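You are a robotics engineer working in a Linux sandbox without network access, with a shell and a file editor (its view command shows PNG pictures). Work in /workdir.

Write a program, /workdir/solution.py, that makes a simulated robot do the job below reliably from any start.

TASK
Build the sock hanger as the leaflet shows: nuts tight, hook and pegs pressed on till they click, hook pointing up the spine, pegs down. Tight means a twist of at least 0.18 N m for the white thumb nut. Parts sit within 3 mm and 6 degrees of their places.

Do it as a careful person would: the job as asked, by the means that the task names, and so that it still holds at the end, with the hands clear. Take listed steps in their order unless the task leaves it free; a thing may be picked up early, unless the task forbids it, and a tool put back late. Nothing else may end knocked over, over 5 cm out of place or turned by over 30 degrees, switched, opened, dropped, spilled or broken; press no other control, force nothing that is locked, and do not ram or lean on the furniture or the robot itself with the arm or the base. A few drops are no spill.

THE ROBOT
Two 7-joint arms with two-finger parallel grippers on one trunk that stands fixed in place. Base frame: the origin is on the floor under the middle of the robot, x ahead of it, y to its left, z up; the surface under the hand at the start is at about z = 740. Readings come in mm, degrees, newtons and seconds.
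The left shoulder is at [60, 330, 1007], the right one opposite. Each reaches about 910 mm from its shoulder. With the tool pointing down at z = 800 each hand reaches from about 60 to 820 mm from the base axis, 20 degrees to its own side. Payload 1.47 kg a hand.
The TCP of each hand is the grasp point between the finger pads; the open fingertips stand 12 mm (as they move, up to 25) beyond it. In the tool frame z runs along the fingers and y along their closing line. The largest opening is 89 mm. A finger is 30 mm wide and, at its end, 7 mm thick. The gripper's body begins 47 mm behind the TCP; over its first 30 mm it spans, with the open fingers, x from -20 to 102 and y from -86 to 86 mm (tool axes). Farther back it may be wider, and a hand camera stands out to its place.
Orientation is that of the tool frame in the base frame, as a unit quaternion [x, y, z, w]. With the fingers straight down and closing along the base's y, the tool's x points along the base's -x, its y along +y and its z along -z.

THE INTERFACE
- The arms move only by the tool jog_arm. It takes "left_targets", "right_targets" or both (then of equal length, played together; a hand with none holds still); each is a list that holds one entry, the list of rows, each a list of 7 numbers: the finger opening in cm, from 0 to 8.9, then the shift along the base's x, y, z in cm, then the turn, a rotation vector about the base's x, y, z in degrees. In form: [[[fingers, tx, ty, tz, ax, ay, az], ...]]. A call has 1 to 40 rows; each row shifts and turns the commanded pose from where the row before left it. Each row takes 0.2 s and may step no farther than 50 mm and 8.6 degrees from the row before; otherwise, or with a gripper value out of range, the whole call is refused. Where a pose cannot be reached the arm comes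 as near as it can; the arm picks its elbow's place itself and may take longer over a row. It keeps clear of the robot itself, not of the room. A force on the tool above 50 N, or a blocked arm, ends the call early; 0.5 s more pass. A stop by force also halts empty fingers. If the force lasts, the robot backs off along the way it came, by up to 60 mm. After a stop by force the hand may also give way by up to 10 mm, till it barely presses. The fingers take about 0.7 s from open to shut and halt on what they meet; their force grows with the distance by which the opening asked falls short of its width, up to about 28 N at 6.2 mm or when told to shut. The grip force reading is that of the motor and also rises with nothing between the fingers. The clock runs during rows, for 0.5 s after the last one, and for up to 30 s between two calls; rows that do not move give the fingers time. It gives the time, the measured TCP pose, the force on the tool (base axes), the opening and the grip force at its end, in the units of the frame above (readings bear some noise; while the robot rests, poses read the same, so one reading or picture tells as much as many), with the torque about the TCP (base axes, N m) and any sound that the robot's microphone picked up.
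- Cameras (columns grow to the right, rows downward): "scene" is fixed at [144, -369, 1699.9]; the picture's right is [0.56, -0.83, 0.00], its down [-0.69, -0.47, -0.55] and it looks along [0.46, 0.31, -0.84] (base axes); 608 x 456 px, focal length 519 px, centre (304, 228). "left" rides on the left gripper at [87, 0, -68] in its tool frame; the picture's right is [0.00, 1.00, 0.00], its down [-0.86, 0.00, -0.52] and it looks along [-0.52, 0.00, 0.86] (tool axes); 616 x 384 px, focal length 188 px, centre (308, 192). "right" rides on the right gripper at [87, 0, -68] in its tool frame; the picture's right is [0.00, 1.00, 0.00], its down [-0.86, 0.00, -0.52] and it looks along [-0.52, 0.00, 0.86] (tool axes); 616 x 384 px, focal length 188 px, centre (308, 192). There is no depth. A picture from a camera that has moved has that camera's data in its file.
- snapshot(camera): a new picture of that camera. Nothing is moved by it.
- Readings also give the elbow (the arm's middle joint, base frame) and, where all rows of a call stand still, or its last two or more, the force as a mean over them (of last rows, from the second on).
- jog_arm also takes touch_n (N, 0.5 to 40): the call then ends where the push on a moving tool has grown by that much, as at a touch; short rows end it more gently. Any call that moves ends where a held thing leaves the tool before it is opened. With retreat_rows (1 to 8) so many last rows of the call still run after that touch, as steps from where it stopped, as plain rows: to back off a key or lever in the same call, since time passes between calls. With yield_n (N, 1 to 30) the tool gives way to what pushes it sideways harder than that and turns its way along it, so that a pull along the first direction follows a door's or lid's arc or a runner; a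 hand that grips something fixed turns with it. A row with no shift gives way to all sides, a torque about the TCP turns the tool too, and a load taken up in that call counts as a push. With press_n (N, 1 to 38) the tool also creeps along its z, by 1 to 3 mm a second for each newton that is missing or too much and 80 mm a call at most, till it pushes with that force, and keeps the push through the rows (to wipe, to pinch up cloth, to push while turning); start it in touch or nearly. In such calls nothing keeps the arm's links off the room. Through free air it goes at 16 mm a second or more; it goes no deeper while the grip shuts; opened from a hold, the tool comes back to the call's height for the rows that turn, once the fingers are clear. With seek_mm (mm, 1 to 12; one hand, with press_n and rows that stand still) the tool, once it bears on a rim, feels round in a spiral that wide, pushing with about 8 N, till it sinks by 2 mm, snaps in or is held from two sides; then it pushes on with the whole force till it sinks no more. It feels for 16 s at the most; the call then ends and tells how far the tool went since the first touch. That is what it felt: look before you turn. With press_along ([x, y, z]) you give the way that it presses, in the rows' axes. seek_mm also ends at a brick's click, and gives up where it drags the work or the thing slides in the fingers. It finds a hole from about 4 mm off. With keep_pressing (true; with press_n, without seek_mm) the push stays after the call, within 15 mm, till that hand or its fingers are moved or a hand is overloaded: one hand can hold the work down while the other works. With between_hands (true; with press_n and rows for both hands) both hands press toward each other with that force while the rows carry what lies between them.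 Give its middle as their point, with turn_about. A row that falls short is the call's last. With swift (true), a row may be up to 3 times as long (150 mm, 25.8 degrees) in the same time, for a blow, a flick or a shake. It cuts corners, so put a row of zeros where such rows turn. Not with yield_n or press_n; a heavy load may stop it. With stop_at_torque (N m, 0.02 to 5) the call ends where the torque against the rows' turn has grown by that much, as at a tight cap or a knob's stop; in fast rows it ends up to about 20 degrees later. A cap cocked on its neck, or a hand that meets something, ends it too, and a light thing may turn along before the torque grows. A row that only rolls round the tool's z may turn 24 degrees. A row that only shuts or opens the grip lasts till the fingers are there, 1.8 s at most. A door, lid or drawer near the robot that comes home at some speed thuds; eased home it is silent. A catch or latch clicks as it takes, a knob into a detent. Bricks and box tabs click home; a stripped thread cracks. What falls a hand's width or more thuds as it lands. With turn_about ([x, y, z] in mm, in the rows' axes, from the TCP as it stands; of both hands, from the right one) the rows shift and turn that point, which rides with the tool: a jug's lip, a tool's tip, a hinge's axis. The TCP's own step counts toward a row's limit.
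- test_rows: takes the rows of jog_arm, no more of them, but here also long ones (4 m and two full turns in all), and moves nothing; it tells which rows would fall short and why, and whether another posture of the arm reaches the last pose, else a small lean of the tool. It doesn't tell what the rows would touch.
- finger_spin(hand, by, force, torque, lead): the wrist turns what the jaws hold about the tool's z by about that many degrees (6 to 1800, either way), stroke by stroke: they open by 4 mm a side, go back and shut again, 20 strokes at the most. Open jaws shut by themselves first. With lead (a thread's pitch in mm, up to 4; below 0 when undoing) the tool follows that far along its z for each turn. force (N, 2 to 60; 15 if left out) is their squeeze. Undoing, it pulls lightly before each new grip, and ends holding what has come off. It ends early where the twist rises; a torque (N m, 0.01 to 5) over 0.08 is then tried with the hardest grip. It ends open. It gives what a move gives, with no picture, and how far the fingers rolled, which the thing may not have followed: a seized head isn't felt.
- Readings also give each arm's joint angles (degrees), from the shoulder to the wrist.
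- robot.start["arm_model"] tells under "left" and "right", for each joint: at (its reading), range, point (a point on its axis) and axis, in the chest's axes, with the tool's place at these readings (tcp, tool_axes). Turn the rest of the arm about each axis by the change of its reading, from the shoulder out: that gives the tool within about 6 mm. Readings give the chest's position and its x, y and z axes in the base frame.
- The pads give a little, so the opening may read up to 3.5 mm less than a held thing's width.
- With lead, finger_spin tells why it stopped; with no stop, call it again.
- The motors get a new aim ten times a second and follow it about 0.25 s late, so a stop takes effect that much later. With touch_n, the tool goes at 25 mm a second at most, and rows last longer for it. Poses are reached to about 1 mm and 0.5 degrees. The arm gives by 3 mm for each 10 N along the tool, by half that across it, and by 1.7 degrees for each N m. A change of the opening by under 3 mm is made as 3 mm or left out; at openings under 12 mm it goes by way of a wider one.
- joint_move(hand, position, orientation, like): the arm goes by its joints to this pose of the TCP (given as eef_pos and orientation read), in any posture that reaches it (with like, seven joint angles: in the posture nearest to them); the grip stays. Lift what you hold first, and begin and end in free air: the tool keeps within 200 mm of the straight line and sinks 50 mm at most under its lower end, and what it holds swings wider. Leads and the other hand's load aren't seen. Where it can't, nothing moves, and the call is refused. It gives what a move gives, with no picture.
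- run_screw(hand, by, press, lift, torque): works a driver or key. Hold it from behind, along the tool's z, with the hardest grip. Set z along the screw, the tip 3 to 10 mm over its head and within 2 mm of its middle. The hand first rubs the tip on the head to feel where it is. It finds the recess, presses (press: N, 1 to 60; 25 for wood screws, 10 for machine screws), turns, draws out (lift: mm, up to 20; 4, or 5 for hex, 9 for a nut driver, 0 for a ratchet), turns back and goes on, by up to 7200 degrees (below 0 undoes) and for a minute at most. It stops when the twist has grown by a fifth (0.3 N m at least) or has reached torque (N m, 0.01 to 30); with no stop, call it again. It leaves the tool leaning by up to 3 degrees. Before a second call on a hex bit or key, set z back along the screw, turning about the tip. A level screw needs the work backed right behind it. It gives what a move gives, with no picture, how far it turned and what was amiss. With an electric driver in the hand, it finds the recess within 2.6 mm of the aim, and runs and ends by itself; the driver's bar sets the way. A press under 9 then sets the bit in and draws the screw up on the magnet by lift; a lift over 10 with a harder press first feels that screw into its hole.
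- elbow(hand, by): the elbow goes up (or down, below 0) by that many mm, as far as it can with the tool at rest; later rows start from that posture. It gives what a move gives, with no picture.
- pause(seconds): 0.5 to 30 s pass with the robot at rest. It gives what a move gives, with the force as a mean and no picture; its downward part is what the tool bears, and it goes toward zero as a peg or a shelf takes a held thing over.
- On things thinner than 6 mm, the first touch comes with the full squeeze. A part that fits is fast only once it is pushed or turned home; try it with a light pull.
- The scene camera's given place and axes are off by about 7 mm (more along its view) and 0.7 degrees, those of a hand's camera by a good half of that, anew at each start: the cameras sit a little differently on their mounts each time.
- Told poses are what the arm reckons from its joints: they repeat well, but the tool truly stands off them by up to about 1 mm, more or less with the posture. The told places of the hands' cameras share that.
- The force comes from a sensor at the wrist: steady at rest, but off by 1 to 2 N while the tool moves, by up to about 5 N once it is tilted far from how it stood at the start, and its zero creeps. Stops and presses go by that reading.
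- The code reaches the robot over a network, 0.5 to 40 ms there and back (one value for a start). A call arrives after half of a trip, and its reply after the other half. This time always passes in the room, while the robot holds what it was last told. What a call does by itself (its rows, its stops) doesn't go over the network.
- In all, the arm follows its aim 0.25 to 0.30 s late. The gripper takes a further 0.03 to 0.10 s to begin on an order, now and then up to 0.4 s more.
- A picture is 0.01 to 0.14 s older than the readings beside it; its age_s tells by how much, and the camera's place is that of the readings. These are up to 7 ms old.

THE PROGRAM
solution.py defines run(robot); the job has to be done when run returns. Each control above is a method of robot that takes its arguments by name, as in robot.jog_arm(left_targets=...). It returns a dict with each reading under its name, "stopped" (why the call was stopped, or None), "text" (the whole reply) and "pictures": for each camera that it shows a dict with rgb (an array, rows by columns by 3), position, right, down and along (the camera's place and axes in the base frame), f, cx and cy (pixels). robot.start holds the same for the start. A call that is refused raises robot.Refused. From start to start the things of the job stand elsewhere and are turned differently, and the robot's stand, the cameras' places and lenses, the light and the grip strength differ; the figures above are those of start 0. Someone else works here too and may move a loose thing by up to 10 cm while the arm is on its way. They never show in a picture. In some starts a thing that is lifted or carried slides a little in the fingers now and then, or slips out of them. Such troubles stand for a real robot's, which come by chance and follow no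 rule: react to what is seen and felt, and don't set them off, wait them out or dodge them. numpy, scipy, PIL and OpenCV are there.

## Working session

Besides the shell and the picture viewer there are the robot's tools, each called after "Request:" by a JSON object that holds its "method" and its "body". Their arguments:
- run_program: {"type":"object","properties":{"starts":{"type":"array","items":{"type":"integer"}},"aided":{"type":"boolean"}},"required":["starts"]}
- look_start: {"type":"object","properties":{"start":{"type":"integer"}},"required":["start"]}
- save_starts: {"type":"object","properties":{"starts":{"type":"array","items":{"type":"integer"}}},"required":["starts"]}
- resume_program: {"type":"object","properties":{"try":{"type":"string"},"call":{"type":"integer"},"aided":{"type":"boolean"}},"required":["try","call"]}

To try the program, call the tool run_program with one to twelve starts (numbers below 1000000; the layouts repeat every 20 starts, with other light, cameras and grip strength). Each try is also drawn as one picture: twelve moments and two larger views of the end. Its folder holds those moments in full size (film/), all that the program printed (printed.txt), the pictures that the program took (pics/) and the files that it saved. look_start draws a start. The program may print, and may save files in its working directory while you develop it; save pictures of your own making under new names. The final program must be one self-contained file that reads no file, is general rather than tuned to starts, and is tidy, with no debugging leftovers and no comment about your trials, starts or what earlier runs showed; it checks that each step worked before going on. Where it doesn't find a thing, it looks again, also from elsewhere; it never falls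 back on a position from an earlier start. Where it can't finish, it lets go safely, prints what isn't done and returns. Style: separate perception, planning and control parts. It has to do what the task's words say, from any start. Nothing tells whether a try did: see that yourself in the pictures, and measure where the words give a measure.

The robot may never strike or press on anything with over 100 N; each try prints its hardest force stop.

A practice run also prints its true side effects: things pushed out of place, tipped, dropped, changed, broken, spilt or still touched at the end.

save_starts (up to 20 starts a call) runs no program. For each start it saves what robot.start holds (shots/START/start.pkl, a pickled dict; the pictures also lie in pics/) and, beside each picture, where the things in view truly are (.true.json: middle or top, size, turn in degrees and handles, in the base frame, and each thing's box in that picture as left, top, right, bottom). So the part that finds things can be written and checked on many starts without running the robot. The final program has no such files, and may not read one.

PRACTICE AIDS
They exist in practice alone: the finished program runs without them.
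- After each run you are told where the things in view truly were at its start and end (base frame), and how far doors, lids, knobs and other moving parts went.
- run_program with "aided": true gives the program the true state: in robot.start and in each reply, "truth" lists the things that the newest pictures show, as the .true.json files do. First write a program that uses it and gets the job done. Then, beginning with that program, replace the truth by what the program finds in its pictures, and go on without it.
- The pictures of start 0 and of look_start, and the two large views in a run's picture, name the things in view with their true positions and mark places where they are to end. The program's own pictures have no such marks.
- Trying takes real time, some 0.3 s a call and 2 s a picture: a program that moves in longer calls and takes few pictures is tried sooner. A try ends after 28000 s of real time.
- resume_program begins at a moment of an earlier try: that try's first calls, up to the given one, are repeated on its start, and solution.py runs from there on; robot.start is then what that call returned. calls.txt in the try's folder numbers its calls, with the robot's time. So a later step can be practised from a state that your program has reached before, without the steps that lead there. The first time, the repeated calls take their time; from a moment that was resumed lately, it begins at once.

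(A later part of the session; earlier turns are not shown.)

```bash
cd /workdir; cat src/40_planning.py
```

```text
# ======================================================================================================
# Planning
# ======================================================================================================

HEADROOM = 46.0         # hands and what they carry travel this far above the board
ELBOW_ROOM = 20.0       # parts lie this far apart, so that a finger fits between them
RELAY_COST = 6.0        # of laying a part down and taking it anew
X, Y, Z = np.eye(3)

# A grip: the point between the pads, their closing line, the part's width there, how far the tips reach below.
# Each kind's first grip is the one that it is built in with; the others serve to move it or to turn it over.
Grip = namedtuple('Grip', 'point across width below')
Hold = namedtuple('Hold', 'hand grip stance opening width held cost fits', defaults=[False])
Release = namedtuple('Release', 'cost pitch tilt')


def bar_grips(kind):
    between_tabs = np.mean(PIN_X[kind][:2])
    return [Grip((0, 0, 11), Y, 18, 3), Grip((0, 0, 7), Z, 14, 5),
            *(Grip((side * between_tabs, 0, 7), Y, 12, 4) for side in (-1, 1)),
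            *(Grip((side * PIN_X[kind][0], -16, 1.2), X, 12, 5) for side in (-1, 1))]


GRIPS = {
    'spine': [Grip((0, -18, 3), X, 22, 2.2), *(Grip((0, y, 5), X, 22, 3.5) for y in STUD_Y.values()),
              Grip((0, STUD_Y['short'], 20), Y, 8, 6)],
    'short': bar_grips('short'),
    'long': bar_grips('long'),
    'nut': [*(Grip((0, 0, 10), direction(angle), 27, 5) for angle in range(0, 180, 15)), Grip((0, 0, 9), Z, 18, 6)],
    'hook': [Grip((0, 0, 11), X, 18, 5), Grip((0, 47.7, 5), X, 55.3, 3.5)],
    'peg': [Grip((0, -13, 5.5), X, 19, 4), Grip((0, -26, 6), Y, 64.3, 6), Grip((0, -44, 5.5), X, 12, 4),
            Grip((0, -30, 5.5), Z, 11.2, 6)],
}
# The tool's pitch, and where across the pads the part is held: when the tool leans, at their lower corner.
LEANS = ((0, 0), (0, -9), (0, 9), (15, -8), (-15, 8), (30, -10), (-30, 10), (42, -10))
PARKED = {hand: Stance(np.array([330.0, 300.0 * side, TABLE_Z + 260]), 0.0, 0.0) for hand, side in SIDE.items()}
CLEARING = {hand: Stance(np.array([400.0, 150.0 * side, TABLE_Z + 310]), 0.0, 0.0) for hand, side in SIDE.items()}


def cheapest(candidates, surcharge):
    """Of (cost, choice) pairs the choice that costs least with its surcharge; None if all of those are endless."""
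    least, best = np.inf, None
    for cost, choice in sorted(candidates, key=lambda candidate: candidate[0]):
        if cost >= least:
            break
        if (total := cost + surcharge(choice)) < least:
            least, best = total, choice
    return best


def hand_points(stance, opening, held=None):
    """Points on the gripper and on what it holds, the latter given in the tool frame."""
    points = gripper_skin(round(opening))
    return apply(stance.pose, np.vstack([points, held.cloud[::5], held.hull]) if held else points)


def clearance(stance, opening, points):
    """The least distance of the points from the gripper."""
    if not len(points):
        return np.inf
    local, boxes = apply(inverse(stance.pose), points)[:, None], gripper_boxes(opening)
    return np.linalg.norm(np.maximum(np.maximum(boxes[:, 0] - local, local - boxes[:, 1]), 0), axis=2).min()


def clouds_near(scene, spot, but):
    near = [part.cloud for part in scene.parts if part is not but and gap(part.middle, spot) < part.shape.radius + 130]
    return np.vstack(near + [np.zeros((0, 3))])


def effort(scene, hand, stance):
    """Like the arm's strain, but also one where the forearm is about to touch a wall."""
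    return max(strain(hand, stance), (48 - scene.bench.room_for_arm(stance)) / 38)


def hardship(scene, hand, stance, opening, held=None):
    """What it costs the hand to work in that stance; endless if it can't."""
    worst = effort(scene, hand, stance)
    if worst < 1 and strain(hand, stance.raised(HEADROOM)) < 1.4:
        if scene.bench.room(hand_points(stance, opening, held)) > 10:
            return 1.5 * worst
    return np.inf


def is_feasible(scene, hand, stance, opening):
    return hardship(scene, hand, stance, opening) < np.inf


def holds(scene, part, grips, leans, skews=(0,)):
    """All ways for either hand to take the part, clear of everything else; fingers that close askew swing it round."""
    found, others = [], clouds_near(scene, part.middle, but=part)
    for grip, swing, (pitch, aside), skew in product(grips, (90, -90), leans, skews):
        across, point = part.pose[:3, :3] @ grip.across, apply(part.pose, grip.point)
        if abs(across[2]) > 0.6:
            continue
        sin, cos = np.sin(np.radians(pitch)), np.cos(np.radians(pitch))
        opening = min(grip.width + 13 + 6 * abs(across[2]) + 0.6 * abs(skew), 88)
        tip = max(fingertip(grip.width), fingertip(opening))
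        depth = (grip.below - FINGER_HALF_WIDTH * abs(sin) - aside * sin) / cos
        stance = Stance.placing((aside, 0, tip - depth), point, wrapped(bearing(across) + skew + swing), pitch)
        skin = np.vstack([hand_points(stance, width) for width in (opening, grip.width)])
        stance = stance.raised(max(0, (scene.bench.ground_z(skin, margin=3) + 0.6 - skin[:, 2]).max()))
        hardships = {hand: cost for hand in SIDE if (cost := hardship(scene, hand, stance, opening)) < np.inf}
        if not hardships:
            continue

        local = apply(inverse(stance.pose), part.cloud)
        bite = local[(np.abs(local[:, 0]) < FINGER_HALF_WIDTH) & (np.abs(local[:, 1]) < opening / 2)
                     & (local[:, 2] < fingertip(grip.width) - 1.5), 1]
        room = min(clearance(stance, opening, others), clearance(stance, grip.width, others),
                   clearance(stance, opening, part.cloud) + 2)
        if not len(bite) or np.ptp(bite) < grip.width * np.hypot(*across[:2]) - 2.2 or room < 2.5:
            continue

        levelling = Rotation.align_vectors([direction(bearing(across) + skew)], [across])[0].as_matrix()
        held = part.at(inverse(stance.pose) @ pose_of(point, levelling) @ shifted(*-point) @ part.pose)
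        width = max(grip.width, np.ptp(bite) * (abs(across[2]) < 0.1))
        cost = (abs(pitch) / 15 + abs(aside) / 18 + 3 * abs(across[2]) + max(0, 6 - room) / 2
                + gap(point, apply(part.pose, part.shape.weight_at)) / 40 + 0.7 * (grip.width != grips[0].width)
                + abs(skew) * grip.width / 300)
        found += [Hold(hand, grip, stance, opening, width, held, cost + extra + max(0, -SIDE[hand] * point[1]) / 150)
                  for hand, extra in hardships.items()]
    return found


def seat_pose(scene, seat, site):
    """Where the seat's part is to end; `site` stands in for the spine until that is in place."""
    if seat.parent is None:
        return site
    if seat.parent in scene.built:
        return scene.built[seat.parent].pose @ seat.place
    return seat_pose(scene, next(other for other in LEAFLET if other.name == seat.parent), site) @ seat.place


def stance_for(held, pose, hand):
    """The upright stance that brings the held part to the pose; a nut may have any yaw."""
    facing = heading(hand, pose[:3, 3]) if held.kind == 'nut' else Stance.near(pose @ inverse(held.pose)).facing
    return Stance.placing(held.pose[:3, 3], pose[:3, 3], facing)


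def fitting_holds(scene, part, pose):
    """The holds with which the part can go straight to that pose."""
    if tilt_of(part.pose) > 3:
        return []
    found = holds(scene, part, GRIPS[part.kind][:-1 if part.kind == 'nut' else 1], LEANS[:1])
    if part.kind in ('peg', 'hook'):        # the camera has to stand out on the far side of the hanger
        found = [hold for hold in found if hold.held.pose[0, 1] > 0]
    extras = [hardship(scene, hold.hand, stance_for(hold.held, pose, hold.hand), hold.opening, hold.held) for hold in found]
    return [hold._replace(cost=hold.cost + extra, fits=True) for hold, extra in zip(found, extras) if extra < np.inf]


def release(hold):
    """The pitch at which to let go of the held part so that it ends most nearly face up."""
    up, options = hold.held.pose[:3, 2], []
    upright = float(np.clip(bearing((-up[2], up[0])), -25, 60))
    is_face_up = tilt_of(hold.stance.pose @ hold.held.pose) < 3
    for pitch in (upright,) if is_face_up else (hold.stance.pitch, upright, -25, 60, 75):
        stance = Stance((0, 0, 0), 0, pitch)
        part = hold.held.at(stance.pose @ hold.held.pose)
        rest = max((part.shape.settled(turned('y', slip) @ part.pose) for slip in (-7, 7)), key=tilt_of)
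        drop = max(0, part.hull[:, 2].min() - hand_points(stance, hold.grip.width)[:, 2].min())
        cost = (tilt_of(rest) / 10 + angle_between(rest[2, :3], part.pose[2, :3]) / 12 + drop / 3
                + abs(pitch - hold.stance.pitch) / 200 + 6 * (pitch > 60))
        options.append(Release(cost, pitch, tilt_of(rest)))
    return min(options)


def moving_holds(scene, part):
    """The holds with which the part can be laid elsewhere; those that turn it face up cost least."""
    grips = GRIPS[part.kind]
    return [hold._replace(cost=hold.cost + release(hold).cost + hold.grip.width / 100)
            for hold in holds(scene, part, grips, LEANS) or holds(scene, part, grips, LEANS, (18, -18, 32, -32))]


def best_hold(scene, part, pose, bias):
    """The best way to take the part, if it can straight to `pose`; None if there is none. `bias` adds to the costs."""
    found = [] if pose is None else fitting_holds(scene, part, pose)
    if not found or min(hold.cost + bias(hold) for hold in found) > RELAY_COST:
        found += [hold._replace(cost=hold.cost + RELAY_COST) for hold in moving_holds(scene, part)]
    return min((hold._replace(cost=hold.cost + bias(hold)) for hold in found), key=lambda hold: hold.cost, default=None)


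def next_part(scene, seat, site, bias):
    """The part to take next for that seat, if any, and the pose that it is to reach: None if it is only in the way."""
    pose = seat_pose(scene, seat, site)
    blocking = in_the_way(scene, seat.kind, pose)
    if len(blocking) > 1 or (blocking and blocking[0].kind != seat.kind):
        wanted, pose = [part for part in blocking if part.kind != seat.kind] or blocking, None
    else:
        wanted = blocking or scene.loose_ones(seat.kind)
    ranked = [(hold.cost + gap(part.middle, site[:3, 3]) / 100, part) for part in wanted
              if (hold := best_hold(scene, part, pose, bias))]
    if ranked:
        return min(ranked, key=lambda entry: entry[0])[1], pose
    for part in wanted:
        if not part.examined:
            return part, pose
        for other in in_the_way(scene, part.kind, part.pose):
            if other is not part and best_hold(scene, other, None, bias):
                return other, None
    return None, None


def free_ground(scene, part, site):
    """A map of how much room a part laid there would have; the edge of the board leaves none."""
    bench, taken = scene.bench, np.zeros(GRID_SIZE, np.uint8)
    seated = [Part(seat.kind, seat_pose(scene, seat, site)) for seat in LEAFLET]
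    for other in seated + [other for other in scene.parts if other is not part]:
        fill(taken, (other.hull[:, :2] - GRID_CORNER) / GRID_CELL, 1)
    cells = grid_points(bench.table_z)
    off_board = outside(bench.board, cells)
    standing = np.min([outside(planes, cells) for planes in bench.leaflets + bench.walls], axis=0)
    on_table = np.minimum(np.minimum(off_board - 5, -outside(bench.table, cells) - 20), standing - 80)
    support = np.where(off_board < 0, ELBOW_ROOM - 6 - off_board, on_table)
    return np.minimum(GRID_CELL * cv2.distanceTransform(1 - taken, cv2.DIST_L2, 5), support)


def resting_place(scene, part, hold, site, goal):
    """The stance in which the hand lays the part down, handy for taking it on to `goal`; None if there is none."""
    bench, room, (_, pitch, tilt) = scene.bench, free_ground(scene, part, site), release(hold)
    spots = grid_points(bench.board_z)[::5, ::5][room[::5, ::5] > 12]
    next_hands = [hand for hand in SIDE if gap(goal, SHOULDER[hand]) < 700] or list(SIDE)
    awkward = np.min([np.abs(np.linalg.norm((spots - SHOULDER[hand])[:, :2], axis=1) - 510)
                      + np.maximum(0, -SIDE[hand] * spots[:, 1]) / 2 for hand in next_hands], axis=0)
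    spot_cost = (np.linalg.norm(spots - goal, axis=1) / 300 + np.linalg.norm(spots - part.middle, axis=1) / 600
                 + np.maximum(0, awkward - 140) / 15 + 2 * (outside(bench.board, spots) > 0))
    ranked = []
    for facing in range(-180, 180, 15):
        lying = hold.held.at(Stance((0, 0, 0), facing, pitch).pose @ hold.held.pose)
        outline = np.unique(((lying.cloud - lying.middle)[:, :2] / 6).round(), axis=0) * 6
        cells = ((spots[:, None, :2] + outline - GRID_CORNER) / GRID_CELL).round().astype(int)
        ease = room[cells[..., 1].clip(0, GRID_SIZE[0] - 1), cells[..., 0].clip(0, GRID_SIZE[1] - 1)].min(1)
        askew = abs(wrapped(bearing(lying.pose[:3, 2 if 40 < tilt < 140 else 1]) - bench.ahead))
        cost = (spot_cost + np.maximum(0, 35 - ease) / 10 + 5 * (ease < ELBOW_ROOM) + max(0, askew - 45) / 25
                + abs(wrapped(facing - hold.stance.facing)) / 360)
        lowest = hand_points(Stance((0, 0, 0), facing, pitch), hold.grip.width, hold.held)[:, 2].min()
        places = (spots - lying.middle) * (1, 1, 0) + UP * (bench.ground_z(spots) - lowest)[:, None]
        ranked += [(cost[i], Stance(places[i], facing, pitch)) for i in np.flatnonzero(ease > 12)]

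    def surcharge(stance):
        cost = hardship(scene, hold.hand, stance, hold.opening, hold.held)
        is_free = cost < np.inf and clearance(stance, hold.opening, clouds_near(scene, stance.position, but=part)) > 6
        return 1.5 * cost if is_free else np.inf

    return cheapest(ranked, surcharge)


def in_the_way(scene, kind, pose, margin=ELBOW_ROOM - 3):
    """The loose parts that lie where a part of this kind is to go."""
    place = cKDTree(apply(pose, SHAPES[kind].cloud)[:, :2])
    return [part for part in scene.loose if place.query(part.cloud[:, :2])[0].min() < margin]


def site_cost(scene, site):
    """How ill a pose of the spine suits the job: all seats have to be on the board and within reach."""
    unbuilt = Scene(scene.bench)
    seated = [Part(seat.kind, seat_pose(unbuilt, seat, site)) for seat in LEAFLET]
    cost = abs(wrapped(bearing(site[:3, 1]) - scene.bench.ahead)) / 10
    for part in seated:
        overhang = outside(scene.bench.board, part.hull).max()
        spans = {hand: gap(part.pose[:3, 3], SHOULDER[hand]) + max(0, -SIDE[hand] * part.pose[1, 3] - 150) * 4
                 for hand in SIDE}
        if overhang > 12 or min(spans.values()) > 700:
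            return np.inf
        nearby = [other.middle[1] for other in scene.loose_ones(part.kind)] or [0]
        handy = spans['left' if np.median(nearby) > 0 else 'right']
        cost += max(0, overhang + 4) / 20 + min(max(0, handy - 670) / 40, 1)
    return cost


def choose_site(scene):
    """The pose of the spine, hook away from the robot, at which the fewest parts have to be cleared away."""
    bench, order = scene.bench, [seat.kind for seat in LEAFLET]
    unbuilt = Scene(bench)
    plan = [cKDTree(apply(seat_pose(unbuilt, seat, np.eye(4)), SHAPES[seat.kind].cloud)[:, :2]) for seat in LEAFLET]
    ranked = []
    for x, y in product(range(380, 700, 8), range(-120, 121, 12)):
        site = level(x, y, bench.board_z, bench.ahead - 90)
        if (cost := site_cost(scene, site)) < np.inf:
            for part in scene.loose:
                local = apply(inverse(site), part.cloud[::6])[:, :2]
                earlier = plan[:order.index(part.kind)]
                if np.abs(local).min(0).max() < 180 and any(seat.query(local)[0].min() < ELBOW_ROOM for seat in earlier):
                    cost += 2 if part.kind in PIN_X else 1
            ranked.append((cost + x / 200 + abs(y) / 200, x, y))
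    if not ranked:
        raise Setback('the board has no place within reach to build on')
    return level(*min(ranked)[1:], bench.board_z, bench.ahead - 90)


def viewpoint(scene, target, at_hand, merit_of):
    """The hand and stance for a close picture of the target; `merit_of` may favour some places of the camera."""
    ranked = []
    sight_lines = [np.array([right, down, 1]) for right in (0, 0.6, -0.6) for down in (-0.15, -0.55)]
    for hand, swing, pitch, lift in product(SIDE, range(-120, 121, 30), (0, -25, 20, 40), (0, 40, 80)):
        stance = Stance(np.zeros(3), heading(hand, target) + swing, pitch)
        stance = stance.raised(scene.bench.board_z + HEADROOM + lift - hand_points(stance, 0)[:, 2].min())
        camera = stance.pose @ CAMERA
        for line in sight_lines:
            sight = camera[:3, :3] @ line
            eye = target + sight * (camera[2, 3] - target[2]) / sight[2]
            blur = np.sum((eye - target) ** 2) / (eye - target)[2] / 188
            cost = blur + abs(pitch) / 200 + abs(swing) / 400 + gap(eye, SHOULDER[hand]) / 1000 - merit_of(eye)
            ranked.append((cost + 0.4 * (hand != at_hand), (hand, stance.moved(eye - camera[:3, 3]))))
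    best = cheapest(ranked, lambda choice: hardship(scene, *choice, opening=10))
    if best is None:
        raise Setback('no camera gets near enough')
    return best


def side_views(part):
    """Two merits of a camera's place: for looking at the part aslant from one of its long sides, and from the other."""
    middle, length = part.middle, bearing(part.pose[:3, 0 if part.kind in PIN_X else 1])
    return [lambda eye, across=direction(length + side): 3 * min(unit(eye - middle) @ across, 0.7) for side in (-90, 90)]


def survey_stances(hand):
    return [Stance.placing(CAMERA[:3, 3], (x, y * SIDE[hand], TABLE_Z + 350), 0.0, pitch)
            for x, y, pitch in ((470, 285, 25), (470, 100, 25), (650, 100, 30), (650, 285, 30))]


def search_spots(scene):
    """Spots all over the table, in an order that is quick to visit."""
    spots = grid_points(scene.bench.board_z)[::55, 20::50]
    spots[1::2] = spots[1::2, ::-1]
    return [spot for spot in spots.reshape(-1, 3) if outside(scene.bench.table, spot) < 0 < scene.bench.room(spot)]


def probing_stance(scene, hand):
    """The shut fingertips on a bare spot of the board."""
    spots = grid_points(scene.bench.board_z)[::5, ::5].reshape(-1, 3)
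    taken = cKDTree(np.vstack([part.cloud for part in scene.parts] + [np.zeros((1, 3))]))
    room = np.minimum(taken.query(spots)[0], -outside(scene.bench.board, spots))
    spot = spots[np.argmax(np.minimum(room, 45) - np.linalg.norm(spots[:, :2] - (520, 100 * SIDE[hand]), axis=1) / 25)]
    return Stance.placing((0, 0, fingertip(0)), spot, heading(hand, spot))


def calibration_tours(scene, hand, targets):
    """Sets of stances that show some of the targets from three sides, the richest first."""
    ranked = []
    for target in targets:
        ahead = heading(hand, target.middle)
        tour = [Stance.placing(CAMERA[:3, 3], target.middle + direction(ahead + swing) * beyond + UP * 145, ahead + swing)
                for swing, beyond in ((-95, 15), (0, 15), (0, 90), (95, 15))]
        if all(is_feasible(scene, hand, stance, 0) for stance in tour):
            company = sum(gap(other.middle, target.middle) < 120 for other in targets)
            ranked.append((gap(target.middle, (500, 100 * SIDE[hand])) / 120 - min(company, 4), tour))
    return [tour for _, tour in sorted(ranked, key=lambda entry: entry[0])]


def holding_stance(scene, hand):
    """The edge of the shut fingertips on the hand's own end of the long bar, leaning away; None if out of reach."""
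    bar = scene.built['long bar'].pose
    outward = bar[:3, 0] * np.sign(bar[1, 0]) * SIDE[hand]
    spot = bar[:3, 3] + outward * (BAR_HALF_LENGTH['long'] - 6) + UP * BEAM_HEIGHT
    stances = [Stance.placing((FINGER_HALF_WIDTH, 0, fingertip(0)), spot, bearing(outward) + swing, -25.0)
               for swing in (0, 10, -10, 20, -20)]
    return next((stance for stance in stances if is_feasible(scene, hand, stance, 0)), None)


def tightening_roles(scene, nut):
    """The hand that holds the hanger down and the one that spins the nut."""
    roles = [(holder, spinner) for holder, spinner in (('right', 'left'), ('left', 'right'))
             if holding_stance(scene, holder) and is_feasible(scene, spinner, spinning_stance(spinner, nut.pose), 0)]
    if not roles:
        raise Setback('the hands cannot both get at the hanger')
    return min(roles, key=lambda role: gap(nut.middle, SHOULDER[role[1]]) - 60 * (role[1] == 'left'))


def spinning_stance(hand, seat_pose):
    """The fingers round a nut, wherever it is on its thread."""
    return Stance.placing((0, 0, fingertip(28)), apply(seat_pose, (0, 0, 10.5)), heading(hand, seat_pose[:3, 3]))


def pressing_stance(scene, part, hands):
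    """The hand and stance with which a hook or peg is pressed on."""
    point, opening = PRESSES[part.kind]
    stance = Stance.placing((0, 0, fingertip(opening)), apply(part.pose, point), bearing(part.pose[:3, 1]))
    for hand in hands:
        if is_feasible(scene, hand, stance, opening):
            return hand, stance, opening
    raise Setback('no hand can press there')


def between(hand, start, goal):
    """Stances along a straight move, rolling the way round that the wrist allows."""
    swing = heading(hand, goal.position) - heading(hand, start.position)
    turn = wrist_roll(hand, goal) - wrist_roll(hand, start) + swing
    count = 2 + int(max(gap(start.position, goal.position) / 30, abs(turn) / 12, abs(goal.pitch - start.pitch) / 12))
    return [Stance(start.position + share * (goal.position - start.position), start.facing + share * turn,
                   start.pitch + share * (goal.pitch - start.pitch)) for share in np.linspace(0, 1, count)]


def detours(first, last):
    """Ways from one stance to another, as the stops in between: straight, or turning upright at a spot nearer by."""
    yield []
    for back, inward in ((0, 0), (70, 0), (140, 0), (70, 100), (140, 200)):
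        ends = [stance.position - (back, np.clip(stance.position[1], -inward, inward), 0) for stance in (last, first)]
        for spot in (*ends, np.mean(ends, axis=0)):
            arrival, departure = first._replace(position=spot), last._replace(position=spot)
            yield [arrival, departure]
            yield [arrival._replace(pitch=0), departure._replace(pitch=0)]


def route(scene, hand, start, goal, opening, held=None):
    """Stances that lead up from the start, over everything, round leaflet and walls, and down to the goal."""
    if gap(start.position, goal.position) < 12 and abs(wrapped(goal.facing - start.facing)) + abs(goal.pitch - start.pitch) < 10:
        return [goal]
    floor = scene.bench.board_z + HEADROOM

    def lifted(stance):
        return stance.raised(max(0, floor - hand_points(stance, opening, held)[:, 2].min()))

    first, last = lifted(start), lifted(goal)
    bearable = max(0.7, effort(scene, hand, first), effort(scene, hand, last)) + 0.1
    best = None
    for way in detours(first, last):
        stops = [first, *map(lifted, way), last]
        steps = [step for a, b in zip(stops, stops[1:]) for step in between(hand, a, b)]
        swept = np.vstack([hand_points(step, opening, held) for step in steps])
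        room = min(scene.bench.room(swept), 12)
        score = room - 20 * max(0, max(effort(scene, hand, step) for step in steps) - bearable)
        if best is None or score > best[0] + 2:
            best = score, room, [stop.raised(max(0, floor - 8 - swept[:, 2].min())) for stop in stops]
        if best[0] > 9:
            break
    if best[1] < -5:
        raise Setback('there is no free way')
    return best[2] + [goal]
```

```bash
cd /workdir; cat src/50_control.py; cat t19.py
```

```text
# ======================================================================================================
# Control
# ======================================================================================================

HARDEST_PRESS = 45.0            # N
NUT_TORQUE, NUT_LEAD = 0.25, 1.25


class Link:
    """The robot, its latest readings, and how many clicks it has heard."""

    def __init__(self, robot):
        self.robot, self.readings, self.clicks = robot, dict(robot.start), 0

    def call(self, control, **arguments):
        """Runs a control and returns why it was stopped, or None."""
        try:
            reply = getattr(self.robot, control)(**arguments)
        except self.robot.Refused as refusal:
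            raise Setback(f'the robot refused a call ({refusal})') from refusal
        self.readings.update(reply)
        self.clicks += any(sound in str(reply.get('heard')) for sound in ('snap', 'click'))
        return reply['stopped']


class Hand:
    """One arm with its gripper and camera. Each move starts from the measured pose, so errors don't add up."""

    def __init__(self, link, name):
        self.link, self.name = link, name
        self.model = link.readings['arm_model'][name]
        self.opening = min(self.width, 89.0)
        self.mount = np.zeros(6)        # how the camera sits off its told place
        self.hold = None

    def read(self, quantity):
        return self.link.readings[f'{self.name}_{quantity}']

    @property
    def pose(self):
        return pose_of(self.read('eef_pos'), Rotation.from_quat(self.read('orientation')).as_matrix())

    @property
    def stance(self):
        return Stance.near(self.pose)

    @property
    def width(self):
        return self.read('gripper_width')

    @property
    def push(self):
        return self.read('ft_force')[2]

    @property
    def load(self):
        """The part between the fingers, in the base frame."""
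        return self.hold.held.at(self.pose @ self.hold.held.pose) if self.hold else None

    @property
    def has_its_load(self):
        return self.hold is not None and self.hold.grip.width - 4 < self.width < self.hold.width + 3

    @property
    def bodies(self):
        return [apply(self.pose, corners_of(box)) for box in gripper_boxes(self.width)]

    def picture(self):
        self.link.call('snapshot', camera=self.name)
        return Picture(self.link.readings['pictures'][self.name], self.mount, self.bodies[:FINGER_BOXES])

    def row(self, shift=(0, 0, 0), turn=(0, 0, 0)):
        return [float(value) for value in (self.opening / 10, *np.divide(shift, 10), *turn)]

    def jog(self, rows, **options):
        """Plays the rows and returns why they were stopped, or None."""
        for first in range(0, len(rows), 40):
            if stopped := self.link.call('jog_arm', **{f'{self.name}_targets': [rows[first:first + 40]]}, **options):
                return stopped
        return None

    def rows_through(self, stances, step=45.0):
        """Straight rows through the stances, rolling the way round that the last joint allows."""
        rows, pose = [], self.pose
        roll_by_pitch = wrapped(posture(self.name, self.stance).roll - wrist_roll(self.name, self.stance))
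        roll = SIDE[self.name] * self.read('joint angles')[6] - roll_by_pitch
        for goal in stances:
            if goal is not stances[-1] and np.abs(goal.pose - pose)[:3].max(0) @ (50, 50, 50, 1) < 3:
                continue
            rows += [self.row()] * bool(rows)       # a halt, so that the corner isn't cut
            start = Stance.near(pose)
            swing = heading(self.name, goal.position) - heading(self.name, start.position)
            turn = wrapped(goal.facing - start.facing)
            turn = min((turn - 360, turn, turn + 360), key=lambda angle: abs(roll + angle - swing))
            roll += turn - swing
            shift, lean = goal.position - start.position, goal.pitch - start.pitch
            count = int(np.ceil(max(np.linalg.norm(shift) / step, np.hypot(turn, lean) / 8, 1)))
            for share in np.arange(1, count + 1) / count:
                ahead = Stance(start.position + share * shift, start.facing + share * turn,
                               start.pitch + share * lean).pose
                spin = Rotation.from_matrix(ahead[:3, :3] @ pose[:3, :3].T).as_rotvec(degrees=True)
                rows.append(self.row(ahead[:3, 3] - pose[:3, 3], spin * min(1, 8.5 / (np.linalg.norm(spin) + 1e-9))))
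                pose = ahead
        return rows

    def is_at(self, stance, within, askew=2.0):
        error = inverse(stance.pose) @ self.pose
        return (np.linalg.norm(error[:3, 3]) <= within
                and np.degrees(Rotation.from_matrix(error[:3, :3]).magnitude()) <= askew)

    def move(self, *stances, within=3.0):
        """Goes through free air, and makes up for what it misses of the last stance."""
        for way in (stances, stances[-1:], stances[-1:]):
            if stopped := self.jog(self.rows_through(way) + [self.row()]):
                raise Setback(f'the {self.name} hand was {stopped}')
            if self.is_at(stances[-1], within):
                return
        if not self.is_at(stances[-1], within + 4, askew=4):
            raise Setback(f'the {self.name} hand falls short')

    def rise(self, height):
        self.move(self.stance.raised(height))

    def drift(self):
        """How far the joints are from their easy angles, and how far the tool would stray on their way there."""
        now, easy = self.read('joint angles'), easy_joints(self.name, self.model, self.stance)
        way = np.array([tool_pose(self.model, angles)[:3, 3] for angles in np.linspace(now, easy, 7)])
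        return np.abs(easy - now)[2:].max(), np.linalg.norm(way - way[0], axis=1).max()

    def swing_to(self, stance):
        """Goes by the joints into the arm's easy posture."""
        if stopped := self.link.call('joint_move', hand=self.name, position=stance.position.tolist(),
                                     orientation=Rotation.from_matrix(stance.pose[:3, :3]).as_quat().tolist(),
                                     like=easy_joints(self.name, self.model, stance).tolist()):
            raise Setback(f'the {self.name} arm was {stopped}')

    def set_fingers(self, opening):
        self.opening = opening
        self.jog([self.row()])

    def feel_toward(self, goal, force=2.5, step=1.5):
        """Goes slowly until the tool touches something; returns how far above the goal it ends."""
        self.jog(self.rows_through([goal], step), touch_n=force)
        return self.pose[2, 3] - goal.position[2]

    def grasp(self, hold):
        """Takes a part from just above it and lifts it a little."""
        self.opening = hold.opening
        self.move(hold.stance.raised(22), within=2)
        if self.feel_toward(hold.stance, force=4, step=4) > 3:
            raise Setback('the fingers met something on their way down')
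        offset = apply(inverse(self.pose), hold.stance.position) * (1, 0, 1)
        self.hold = hold._replace(held=hold.held.at(shifted(*offset) @ hold.held.pose))
        self.set_fingers(0)
        if not self.has_its_load:
            self.let_go()
            raise Setback('the fingers did not close on the part')
        self.rise(HEADROOM)

    def let_go(self):
        hold, self.hold = self.hold, None
        self.set_fingers(hold.opening)

    def set_down(self, stance):
        """Lowers the held part from just above the stance until it bears; returns how far above the stance."""
        self.move(stance.raised(7))
        return self.feel_toward(stance.raised(-3)) - 3

    def slip_on(self, goal, fit):
        """Lowers the held part over its pin, feeling round for the hole if need be; tells whether it is on."""
        self.move(goal.raised(fit.entry + 3), within=1.5)
        self.feel_toward(goal.raised(fit.rest - 3))
        if self.pose[2, 3] > goal.position[2] + fit.rest + 3:
            self.jog([self.row()] * 5, press_n=5, seek_mm=4)
        return self.pose[2, 3] < goal.position[2] + fit.rest + 3

    def click_home(self, stance):
        """Presses down harder and harder until it clicks; tells whether it did."""
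        self.move(stance.raised(4), within=1.5)
        way = -UP - 0.35 * direction(heading(self.name, stance.position))      # a pressing arm gives way outward
        clicks, zero, depth, stopped = self.link.clicks, self.push, 0.0, None
        while self.link.clicks == clicks and not stopped and self.push - zero < HARDEST_PRESS - 1.5 and depth < 50:
            step = min(6.0, (HARDEST_PRESS - self.push + zero) / 1.6)
            stopped = self.jog([self.row(way * step / 2)] * 2 + [self.row()])
            depth += step
        if not stopped:
            self.jog([self.row(-way * depth / 3)] * 3)
        self.move(stance.raised(20))
        return self.link.clicks > clicks

    def hold_down(self, stance):
        """Pins the work to the board until the hand's next move."""
        self.move(stance.raised(6))
        self.jog([self.row()] * 5, press_n=10, press_along=[0, 0, -1], keep_pressing=True)
        if abs(self.pose[2, 3] - stance.position[2]) > 5:
            raise Setback('the finger missed the bar that it is to hold')

    def screw_down(self):
        """Spins the nut between the fingers; returns the angle after which it was tight, or None."""
        self.hold, angle = None, 0.0
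        for _ in range(4):
            stopped = self.link.call('finger_spin', hand=self.name, by=1080, force=15, torque=NUT_TORQUE, lead=NUT_LEAD)
            self.opening = self.width
            angle += self.link.readings['fingers rolled']
            if stopped:
                return angle if 'torque asked' in stopped else None
        return None
from dev import *
import sys,re
for d in sys.argv[1:]:
    R=Replay(d); out=[]
    for i,l in enumerate(R.S):
        if not l['built'] or len(l['built'])<6 or l['held']: continue
        sc=R.scene(i); p=R.pic(i); bare=sc._bare_frame(p); F=[copy(q) for q in sc.frame]
        if p.blur(F[0].middle)>2.0 or min(p.shows(q) for q in F)<.6: continue
        fit(F,[bare],LYING); ag=[]
        for q in F:
            v=bare.behind([b for o in F[1:] for b in o.bodies]) if q is F[0] else bare
            fit([q],[v],LYING,NARROW_SEARCH); ag.append(agreement([q],[v]))
        T={NAME[t['name']]:t for t in R.truth(i)}
        studs=bearing(F[1].pose[:3,3]-F[2].pose[:3,3])-90
        print(d,i,len(l['built']),'blur%.1f'%p.blur(F[0].middle),np.round(ag,2),'short %.1f long %.1f studs %.1f'%tuple(wrapped(a-yaw_of(F[0].pose)) for a in (yaw_of(F[1].pose),yaw_of(F[2].pose),studs)),[wrapped(T[k]['yaw']-T['spine']['yaw']) for k in ('short','long') if k in T and 'spine' in T])
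```

```bash
cd /workdir; cat src/60_job.py
```

```text
# ======================================================================================================
# The job
# ======================================================================================================

TRIES_PER_STEP, MOVES_PER_SEAT = 10, 12


class Builder:
    def __init__(self, robot):
        self.link = Link(robot)
        self.hands = {name: Hand(self.link, name) for name in SIDE}
        self.active = self.hands['right']
        self.scene = self.site = None
        self.done = set()               # the seats whose parts are fast
        self.failed_holds, self.failed_eyes = [], []
        self.is_upset = False

    # ---- Getting about and looking

    def steer(self, hand, goal):
        if self.scene is None:
            return hand.move(goal)
        held = hand.hold.held if hand.hold else None
        hand.move(*route(self.scene, hand.name, hand.stance, goal, max(hand.width, hand.opening), held))

    def ease(self, hand):
        """Brings an arm that has drifted out of its easy posture back into it; a great change is made high up."""
        angle, sway = hand.drift()
        if angle < (22 if abs(hand.stance.pitch) < 35 else 80):
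            return
        if sway < 30:
            hand.rise(sway + 10)
            return hand.swing_to(hand.stance)
        with suppress(Setback):
            self.steer(hand, CLEARING[hand.name])
        hand.swing_to(CLEARING[hand.name])

    def travel(self, hand, goal, opening=None):
        if opening is not None:
            hand.opening = opening
        self.ease(hand)
        self.steer(hand, goal)

    def park(self, hand):
        if not hand.is_at(PARKED[hand.name], within=20, askew=10):
            self.travel(hand, PARKED[hand.name], opening=0)

    def go(self, name, goal, opening=None):
        """Brings one hand to the goal, once the other is out of its way."""
        for hand in self.hands.values():
            if hand.name != name:
                self.park(hand)
        self.active = self.hands[name]
        self.travel(self.active, goal, opening)
        return self.active

    def look(self, hand):
        picture = hand.picture()
        self.scene.update(picture, hand.load)
        return picture

    def aim_at(self, spot, merit_of=lambda eye: 0.0):
        """Brings a camera close to the spot, but not to a place that its hand has failed to reach."""
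        def merit_by_now(eye):
            return merit_of(eye) - 3 * sum(np.linalg.norm(eye - failed) < 50 for failed in self.failed_eyes)

        name, stance = viewpoint(self.scene, spot, self.active.name, merit_by_now)
        self.failed_eyes.append(apply(stance.pose, CAMERA[:3, 3]))
        hand = self.go(name, stance, opening=0)
        self.failed_eyes.pop()
        return hand

    def look_at(self, spot):
        return self.look(self.aim_at(spot))

    def survey(self):
        return [(name, self.go(name, stance, opening=0).picture()) for name in SIDE for stance in survey_stances(name)]

    def search_for(self, kind):
        """Looks the table over, from above and then from close by, until another loose part of that kind shows."""
        known = self.scene.loose_ones(kind)
        names = sorted(SIDE, key=lambda name: name != self.active.name)
        views = [partial(self.go, name, stance, opening=0) for name in names for stance in survey_stances(name)]
        for take_view in views + [partial(self.aim_at, spot) for spot in search_spots(self.scene)]:
            with suppress(Setback):
                self.look(take_view())
            if any(part not in known for part in self.scene.loose_ones(kind)):
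                return
        raise Setback('the part is nowhere to be seen')

    # ---- Getting to know the bench

    def map_out(self, pictures, board_z):
        self.scene = Scene(Bench(pictures, board_z))
        for picture in pictures:
            self.scene.update(picture)

    def probe_board(self, name):
        stance = probing_stance(self.scene, name)
        hand = self.go(name, stance.raised(25), opening=0)
        height = hand.feel_toward(stance.raised(-25), force=3)
        hand.rise(HEADROOM)
        if height < 2:
            raise Setback('the board is not where it shows')
        return self.scene.bench.board_z - 25 + height

    def calibrate_camera(self, name):
        targets = [part for part in self.scene.loose if part.kind != 'nut' and self.scene.bench.bears_level(part)]
        for tour in calibration_tours(self.scene, name, targets)[:5]:
            pictures = [self.go(name, stance, opening=0).picture() for stance in tour]
            if (mount := calibrate(pictures, targets)) is not None:
                self.hands[name].mount = mount
                return pictures
        raise Setback(f'the {name} camera finds nothing to be checked against')

    def prepare(self):
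        """Maps the bench, feels the height of the board, and finds how the cameras sit."""
        self.scene = None
        for hand in self.hands.values():
            hand.mount, hand.opening = np.zeros(6), 0
            hand.move(PARKED[hand.name])
        overview = self.survey()
        pictures = [picture for _, picture in overview]
        self.map_out(pictures, TABLE_Z + BOARD_THICKNESS)
        board_z = self.probe_board('right')
        self.map_out(pictures, board_z)
        close_ups = self.calibrate_camera('right') + self.calibrate_camera('left')
        for name, picture in overview:
            picture.pose = picture.told @ twisted(self.hands[name].mount)
        self.map_out(pictures, board_z)
        for picture in close_ups:
            self.scene.update(picture)
        self.site = choose_site(self.scene)

    # ---- Taking and laying down

    def bias(self, hold):
        """Holds like one that failed cost more; the one that the hand is already over costs less."""
        def is_like(name, stance, within):
            return (name == hold.hand and gap(stance.position, hold.stance.position) < within
                    and abs(wrapped(stance.facing - hold.stance.facing)) < 20 and abs(stance.pitch - hold.stance.pitch) < 8)
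        return (4 * sum(is_like(failed.hand, failed.stance, 8) for failed in self.failed_holds)
                + 0.4 * (hold.hand != self.active.name) - 0.6 * is_like(self.active.name, self.active.stance, 15))

    def examine(self, part, picture):
        """Finds out exactly how the part lies, beginning with a close picture of it."""
        if part.examined:
            fit([part], [picture], LYING, NARROW_SEARCH)
        elif not self.scene.lies_flat(part, picture):
            pictures = [picture] + [self.aim_at(part.middle, merit_of).picture() for merit_of in side_views(part)]
            if not self.scene.find_attitude(part, pictures):
                self.scene.loose.remove(part)

    def take(self, part, pose):
        """Picks the part up and returns the hand; None if a closer look calls for a new plan."""
        seen_from = None
        for _ in range(5):
            hold = best_hold(self.scene, part, pose, self.bias)
            if hold is None and part.examined:
                return None
            if hold and seen_from and self.active.is_at(hold.stance.raised(HEADROOM), within=20, askew=25):
                break
            if hold:
                picture = self.look(self.go(hold.hand, hold.stance.raised(HEADROOM), hold.opening))
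            else:
                picture = self.look_at(part.middle)
            stance = self.active.stance
            if part in self.scene.loose:
                self.examine(part, picture)
            if part not in self.scene.loose:
                return None
            seen_from = hold and self.active.is_at(stance, within=2)
        else:
            raise Setback('the part looks different from each side')
        self.failed_holds.append(hold)
        part.examined = False
        try:
            self.active.grasp(hold)
        finally:
            if self.active.hold:
                self.scene.loose.remove(part)
        self.failed_holds.pop()
        return self.active

    def lay_down(self, hand, goal):
        """Lays the held part on free ground, handy for taking it on to `goal`."""
        stance = resting_place(self.scene, hand.load, hand.hold, self.site, goal)
        if stance is None:
            raise Setback('there is no room to lay the part down')
        self.go(hand.name, stance.raised(HEADROOM))
        hand.set_down(stance)
        part = hand.load
        hand.let_go()
        hand.rise(HEADROOM)
        self.scene.loose.append(self.scene.come_to_rest(part))

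    # ---- Building

    def line_up(self, hand, seat):
        """The stance that seats the held part, from a picture that shows both it and the seat."""
        goal = stance_for(hand.hold.held, seat_pose(self.scene, seat, self.site), hand.name)
        for _ in range(4):
            self.go(hand.name, goal.raised(FITS[seat.kind].entry + 14))
            picture = hand.picture()
            held = hand.hold.held if seat.kind == 'nut' else refit_held(hand.hold.held, hand.pose, picture)
            if held is None or tilt_of(hand.pose @ held.pose) > 5:
                raise Setback('the part has shifted in the fingers')
            hand.hold = hand.hold._replace(held=held)
            self.scene.update(picture, hand.load)
            pose = self.scene.locate_seat(seat, picture.behind(hand.load.bodies))
            if pose is None or in_the_way(self.scene, seat.kind, pose, margin=3):
                raise Setback('the seat is not to be seen or not free')
            before, goal = goal, stance_for(held, pose, hand.name)
            if gap(before.position, goal.position) < 6:
                return goal
        raise Setback('the seat does not stay put')

    def put_in(self, hand, seat):
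        """Puts the held part in its seat, lets go, and checks that it lies right."""
        clicks = self.link.clicks
        if seat.parent is None:
            goal = stance_for(hand.hold.held, self.site, hand.name)
            self.go(hand.name, goal.raised(HEADROOM)).set_down(goal)
        elif not any(hand.slip_on(self.line_up(hand, seat), FITS[seat.kind]) for _ in range(2)):
            raise Setback('the part does not go on')
        self.scene.build_in(seat, level(*hand.load.pose[:2, 3], self.scene.bench.board_z, yaw_of(hand.load.pose)))
        hand.let_go()
        hand.rise(24)
        if self.link.clicks > clicks and seat.kind in PRESSES:
            self.done.add(seat.name)

    def check(self, seat, picture):
        """The seat's pose, if the picture shows its part lying right in it; if not, the part counts as loose."""
        place = self.scene.locate_seat(seat, picture)
        if place is None:
            raise Setback('the seat is not to be seen')
        distance, angle = self.scene.misfit(seat.kind, place, picture)
        if distance > 3 or angle > 4.5:
            self.done.discard(seat.name)
            self.scene.take_out(seat)
            raise Setback('the part does not lie right in its seat')
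        return place

    def tighten(self, seat):
        """Spins the nut tight while the other hand holds the hanger down."""
        nut = self.scene.built[seat.name]
        holder, hand = (self.hands[name] for name in tightening_roles(self.scene, nut))
        stance = holding_stance(self.scene, holder.name)
        self.go(hand.name, spinning_stance(hand.name, nut.pose).raised(35), opening=42)
        self.travel(holder, stance.raised(HEADROOM), opening=0)
        holder.hold_down(stance)
        picture = hand.picture().behind(holder.bodies)
        self.scene.follow_assembly(picture)
        pose = self.scene.locate_seat(seat, picture)
        if pose is None:
            raise Setback('the nut is not to be seen')
        stance = spinning_stance(hand.name, pose)
        hand.move(stance.raised(18), within=1)
        if hand.feel_toward(stance, force=4, step=4) > 3:
            raise Setback('the fingers met something on their way down')
        angle = hand.screw_down()
        hand.rise(HEADROOM)
        holder.rise(HEADROOM)
        self.park(holder)
        self.look(hand)
        if angle is None:
            raise Setback('the nut does not come tight')

    def press_on(self, seat, picture):
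        """Presses a hook or peg till it clicks; one that won't counts as loose, to be examined and put on anew."""
        for _ in range(2):
            part = Part(seat.kind, self.check(seat, picture))
            name, stance, opening = pressing_stance(self.scene, part, (self.active.name, *SIDE))
            if self.go(name, stance.raised(14), opening).click_home(stance):
                return
            picture = self.look_at(part.middle)
        self.scene.take_out(seat)
        raise Setback('the part does not click')

    def fill(self, seat):
        for _ in range(MOVES_PER_SEAT):
            part, pose = next_part(self.scene, seat, self.site, self.bias)
            if part is None and self.scene.lacks(seat.kind):
                self.search_for(seat.kind)
            elif part is None:
                for part in self.scene.loose_ones(seat.kind):
                    part.examined = False
                raise Setback('no hand can get hold of the part')
            elif hand := self.take(part, pose):
                if hand.hold.fits:
                    return self.put_in(hand, seat)
                self.lay_down(hand, part.middle if pose is None else pose[:3, 3])
        raise Setback('no part gets to the seat')

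    def build(self, seat):
        if seat.name in self.scene.built:
            picture = self.look_at(self.scene.built[seat.name].middle)
        else:
            self.fill(seat)
            picture = self.look(self.active)
        if seat.kind == 'nut':
            self.tighten(seat)
        elif seat.kind in PRESSES and seat.name not in self.done:
            self.press_on(seat, picture)
        elif seat.parent:
            self.check(seat, picture)
        self.done.add(seat.name)

    def recover(self):
        """Brings the hands up, lays down what they hold, and looks at what has happened."""
        for hand in self.hands.values():
            if not hand.has_its_load:
                hand.hold = None
            if hand.pose[2, 3] < self.scene.bench.board_z + HEADROOM + 20:
                hand.rise(HEADROOM)
        hand = self.active
        if hand.hold:
            self.lay_down(hand, hand.load.middle)
        self.look(hand)

    def withdraw(self):
        for hand in self.hands.values():
            self.park(hand)

    def attempt(self, what, step):
        for _ in range(TRIES_PER_STEP):
            try:
                if self.is_upset:
                    self.recover()
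                self.is_upset = False
                step()
                return True
            except Setback as setback:
                self.is_upset = self.site is not None
                print(f'{what}: {setback}')
        return False

    def run(self):
        if self.attempt('bench', self.prepare):
            for seat in LEAFLET:
                if not self.attempt(seat.name, partial(self.build, seat)) and seat.kind != 'peg':
                    break
        self.attempt('hands', self.withdraw)
        undone = [seat.name for seat in LEAFLET if seat.name not in self.done]
        print('Not done: ' + ', '.join(undone) if undone else 'The sock hanger is built.')


def run(robot):
    Builder(robot).run()
```

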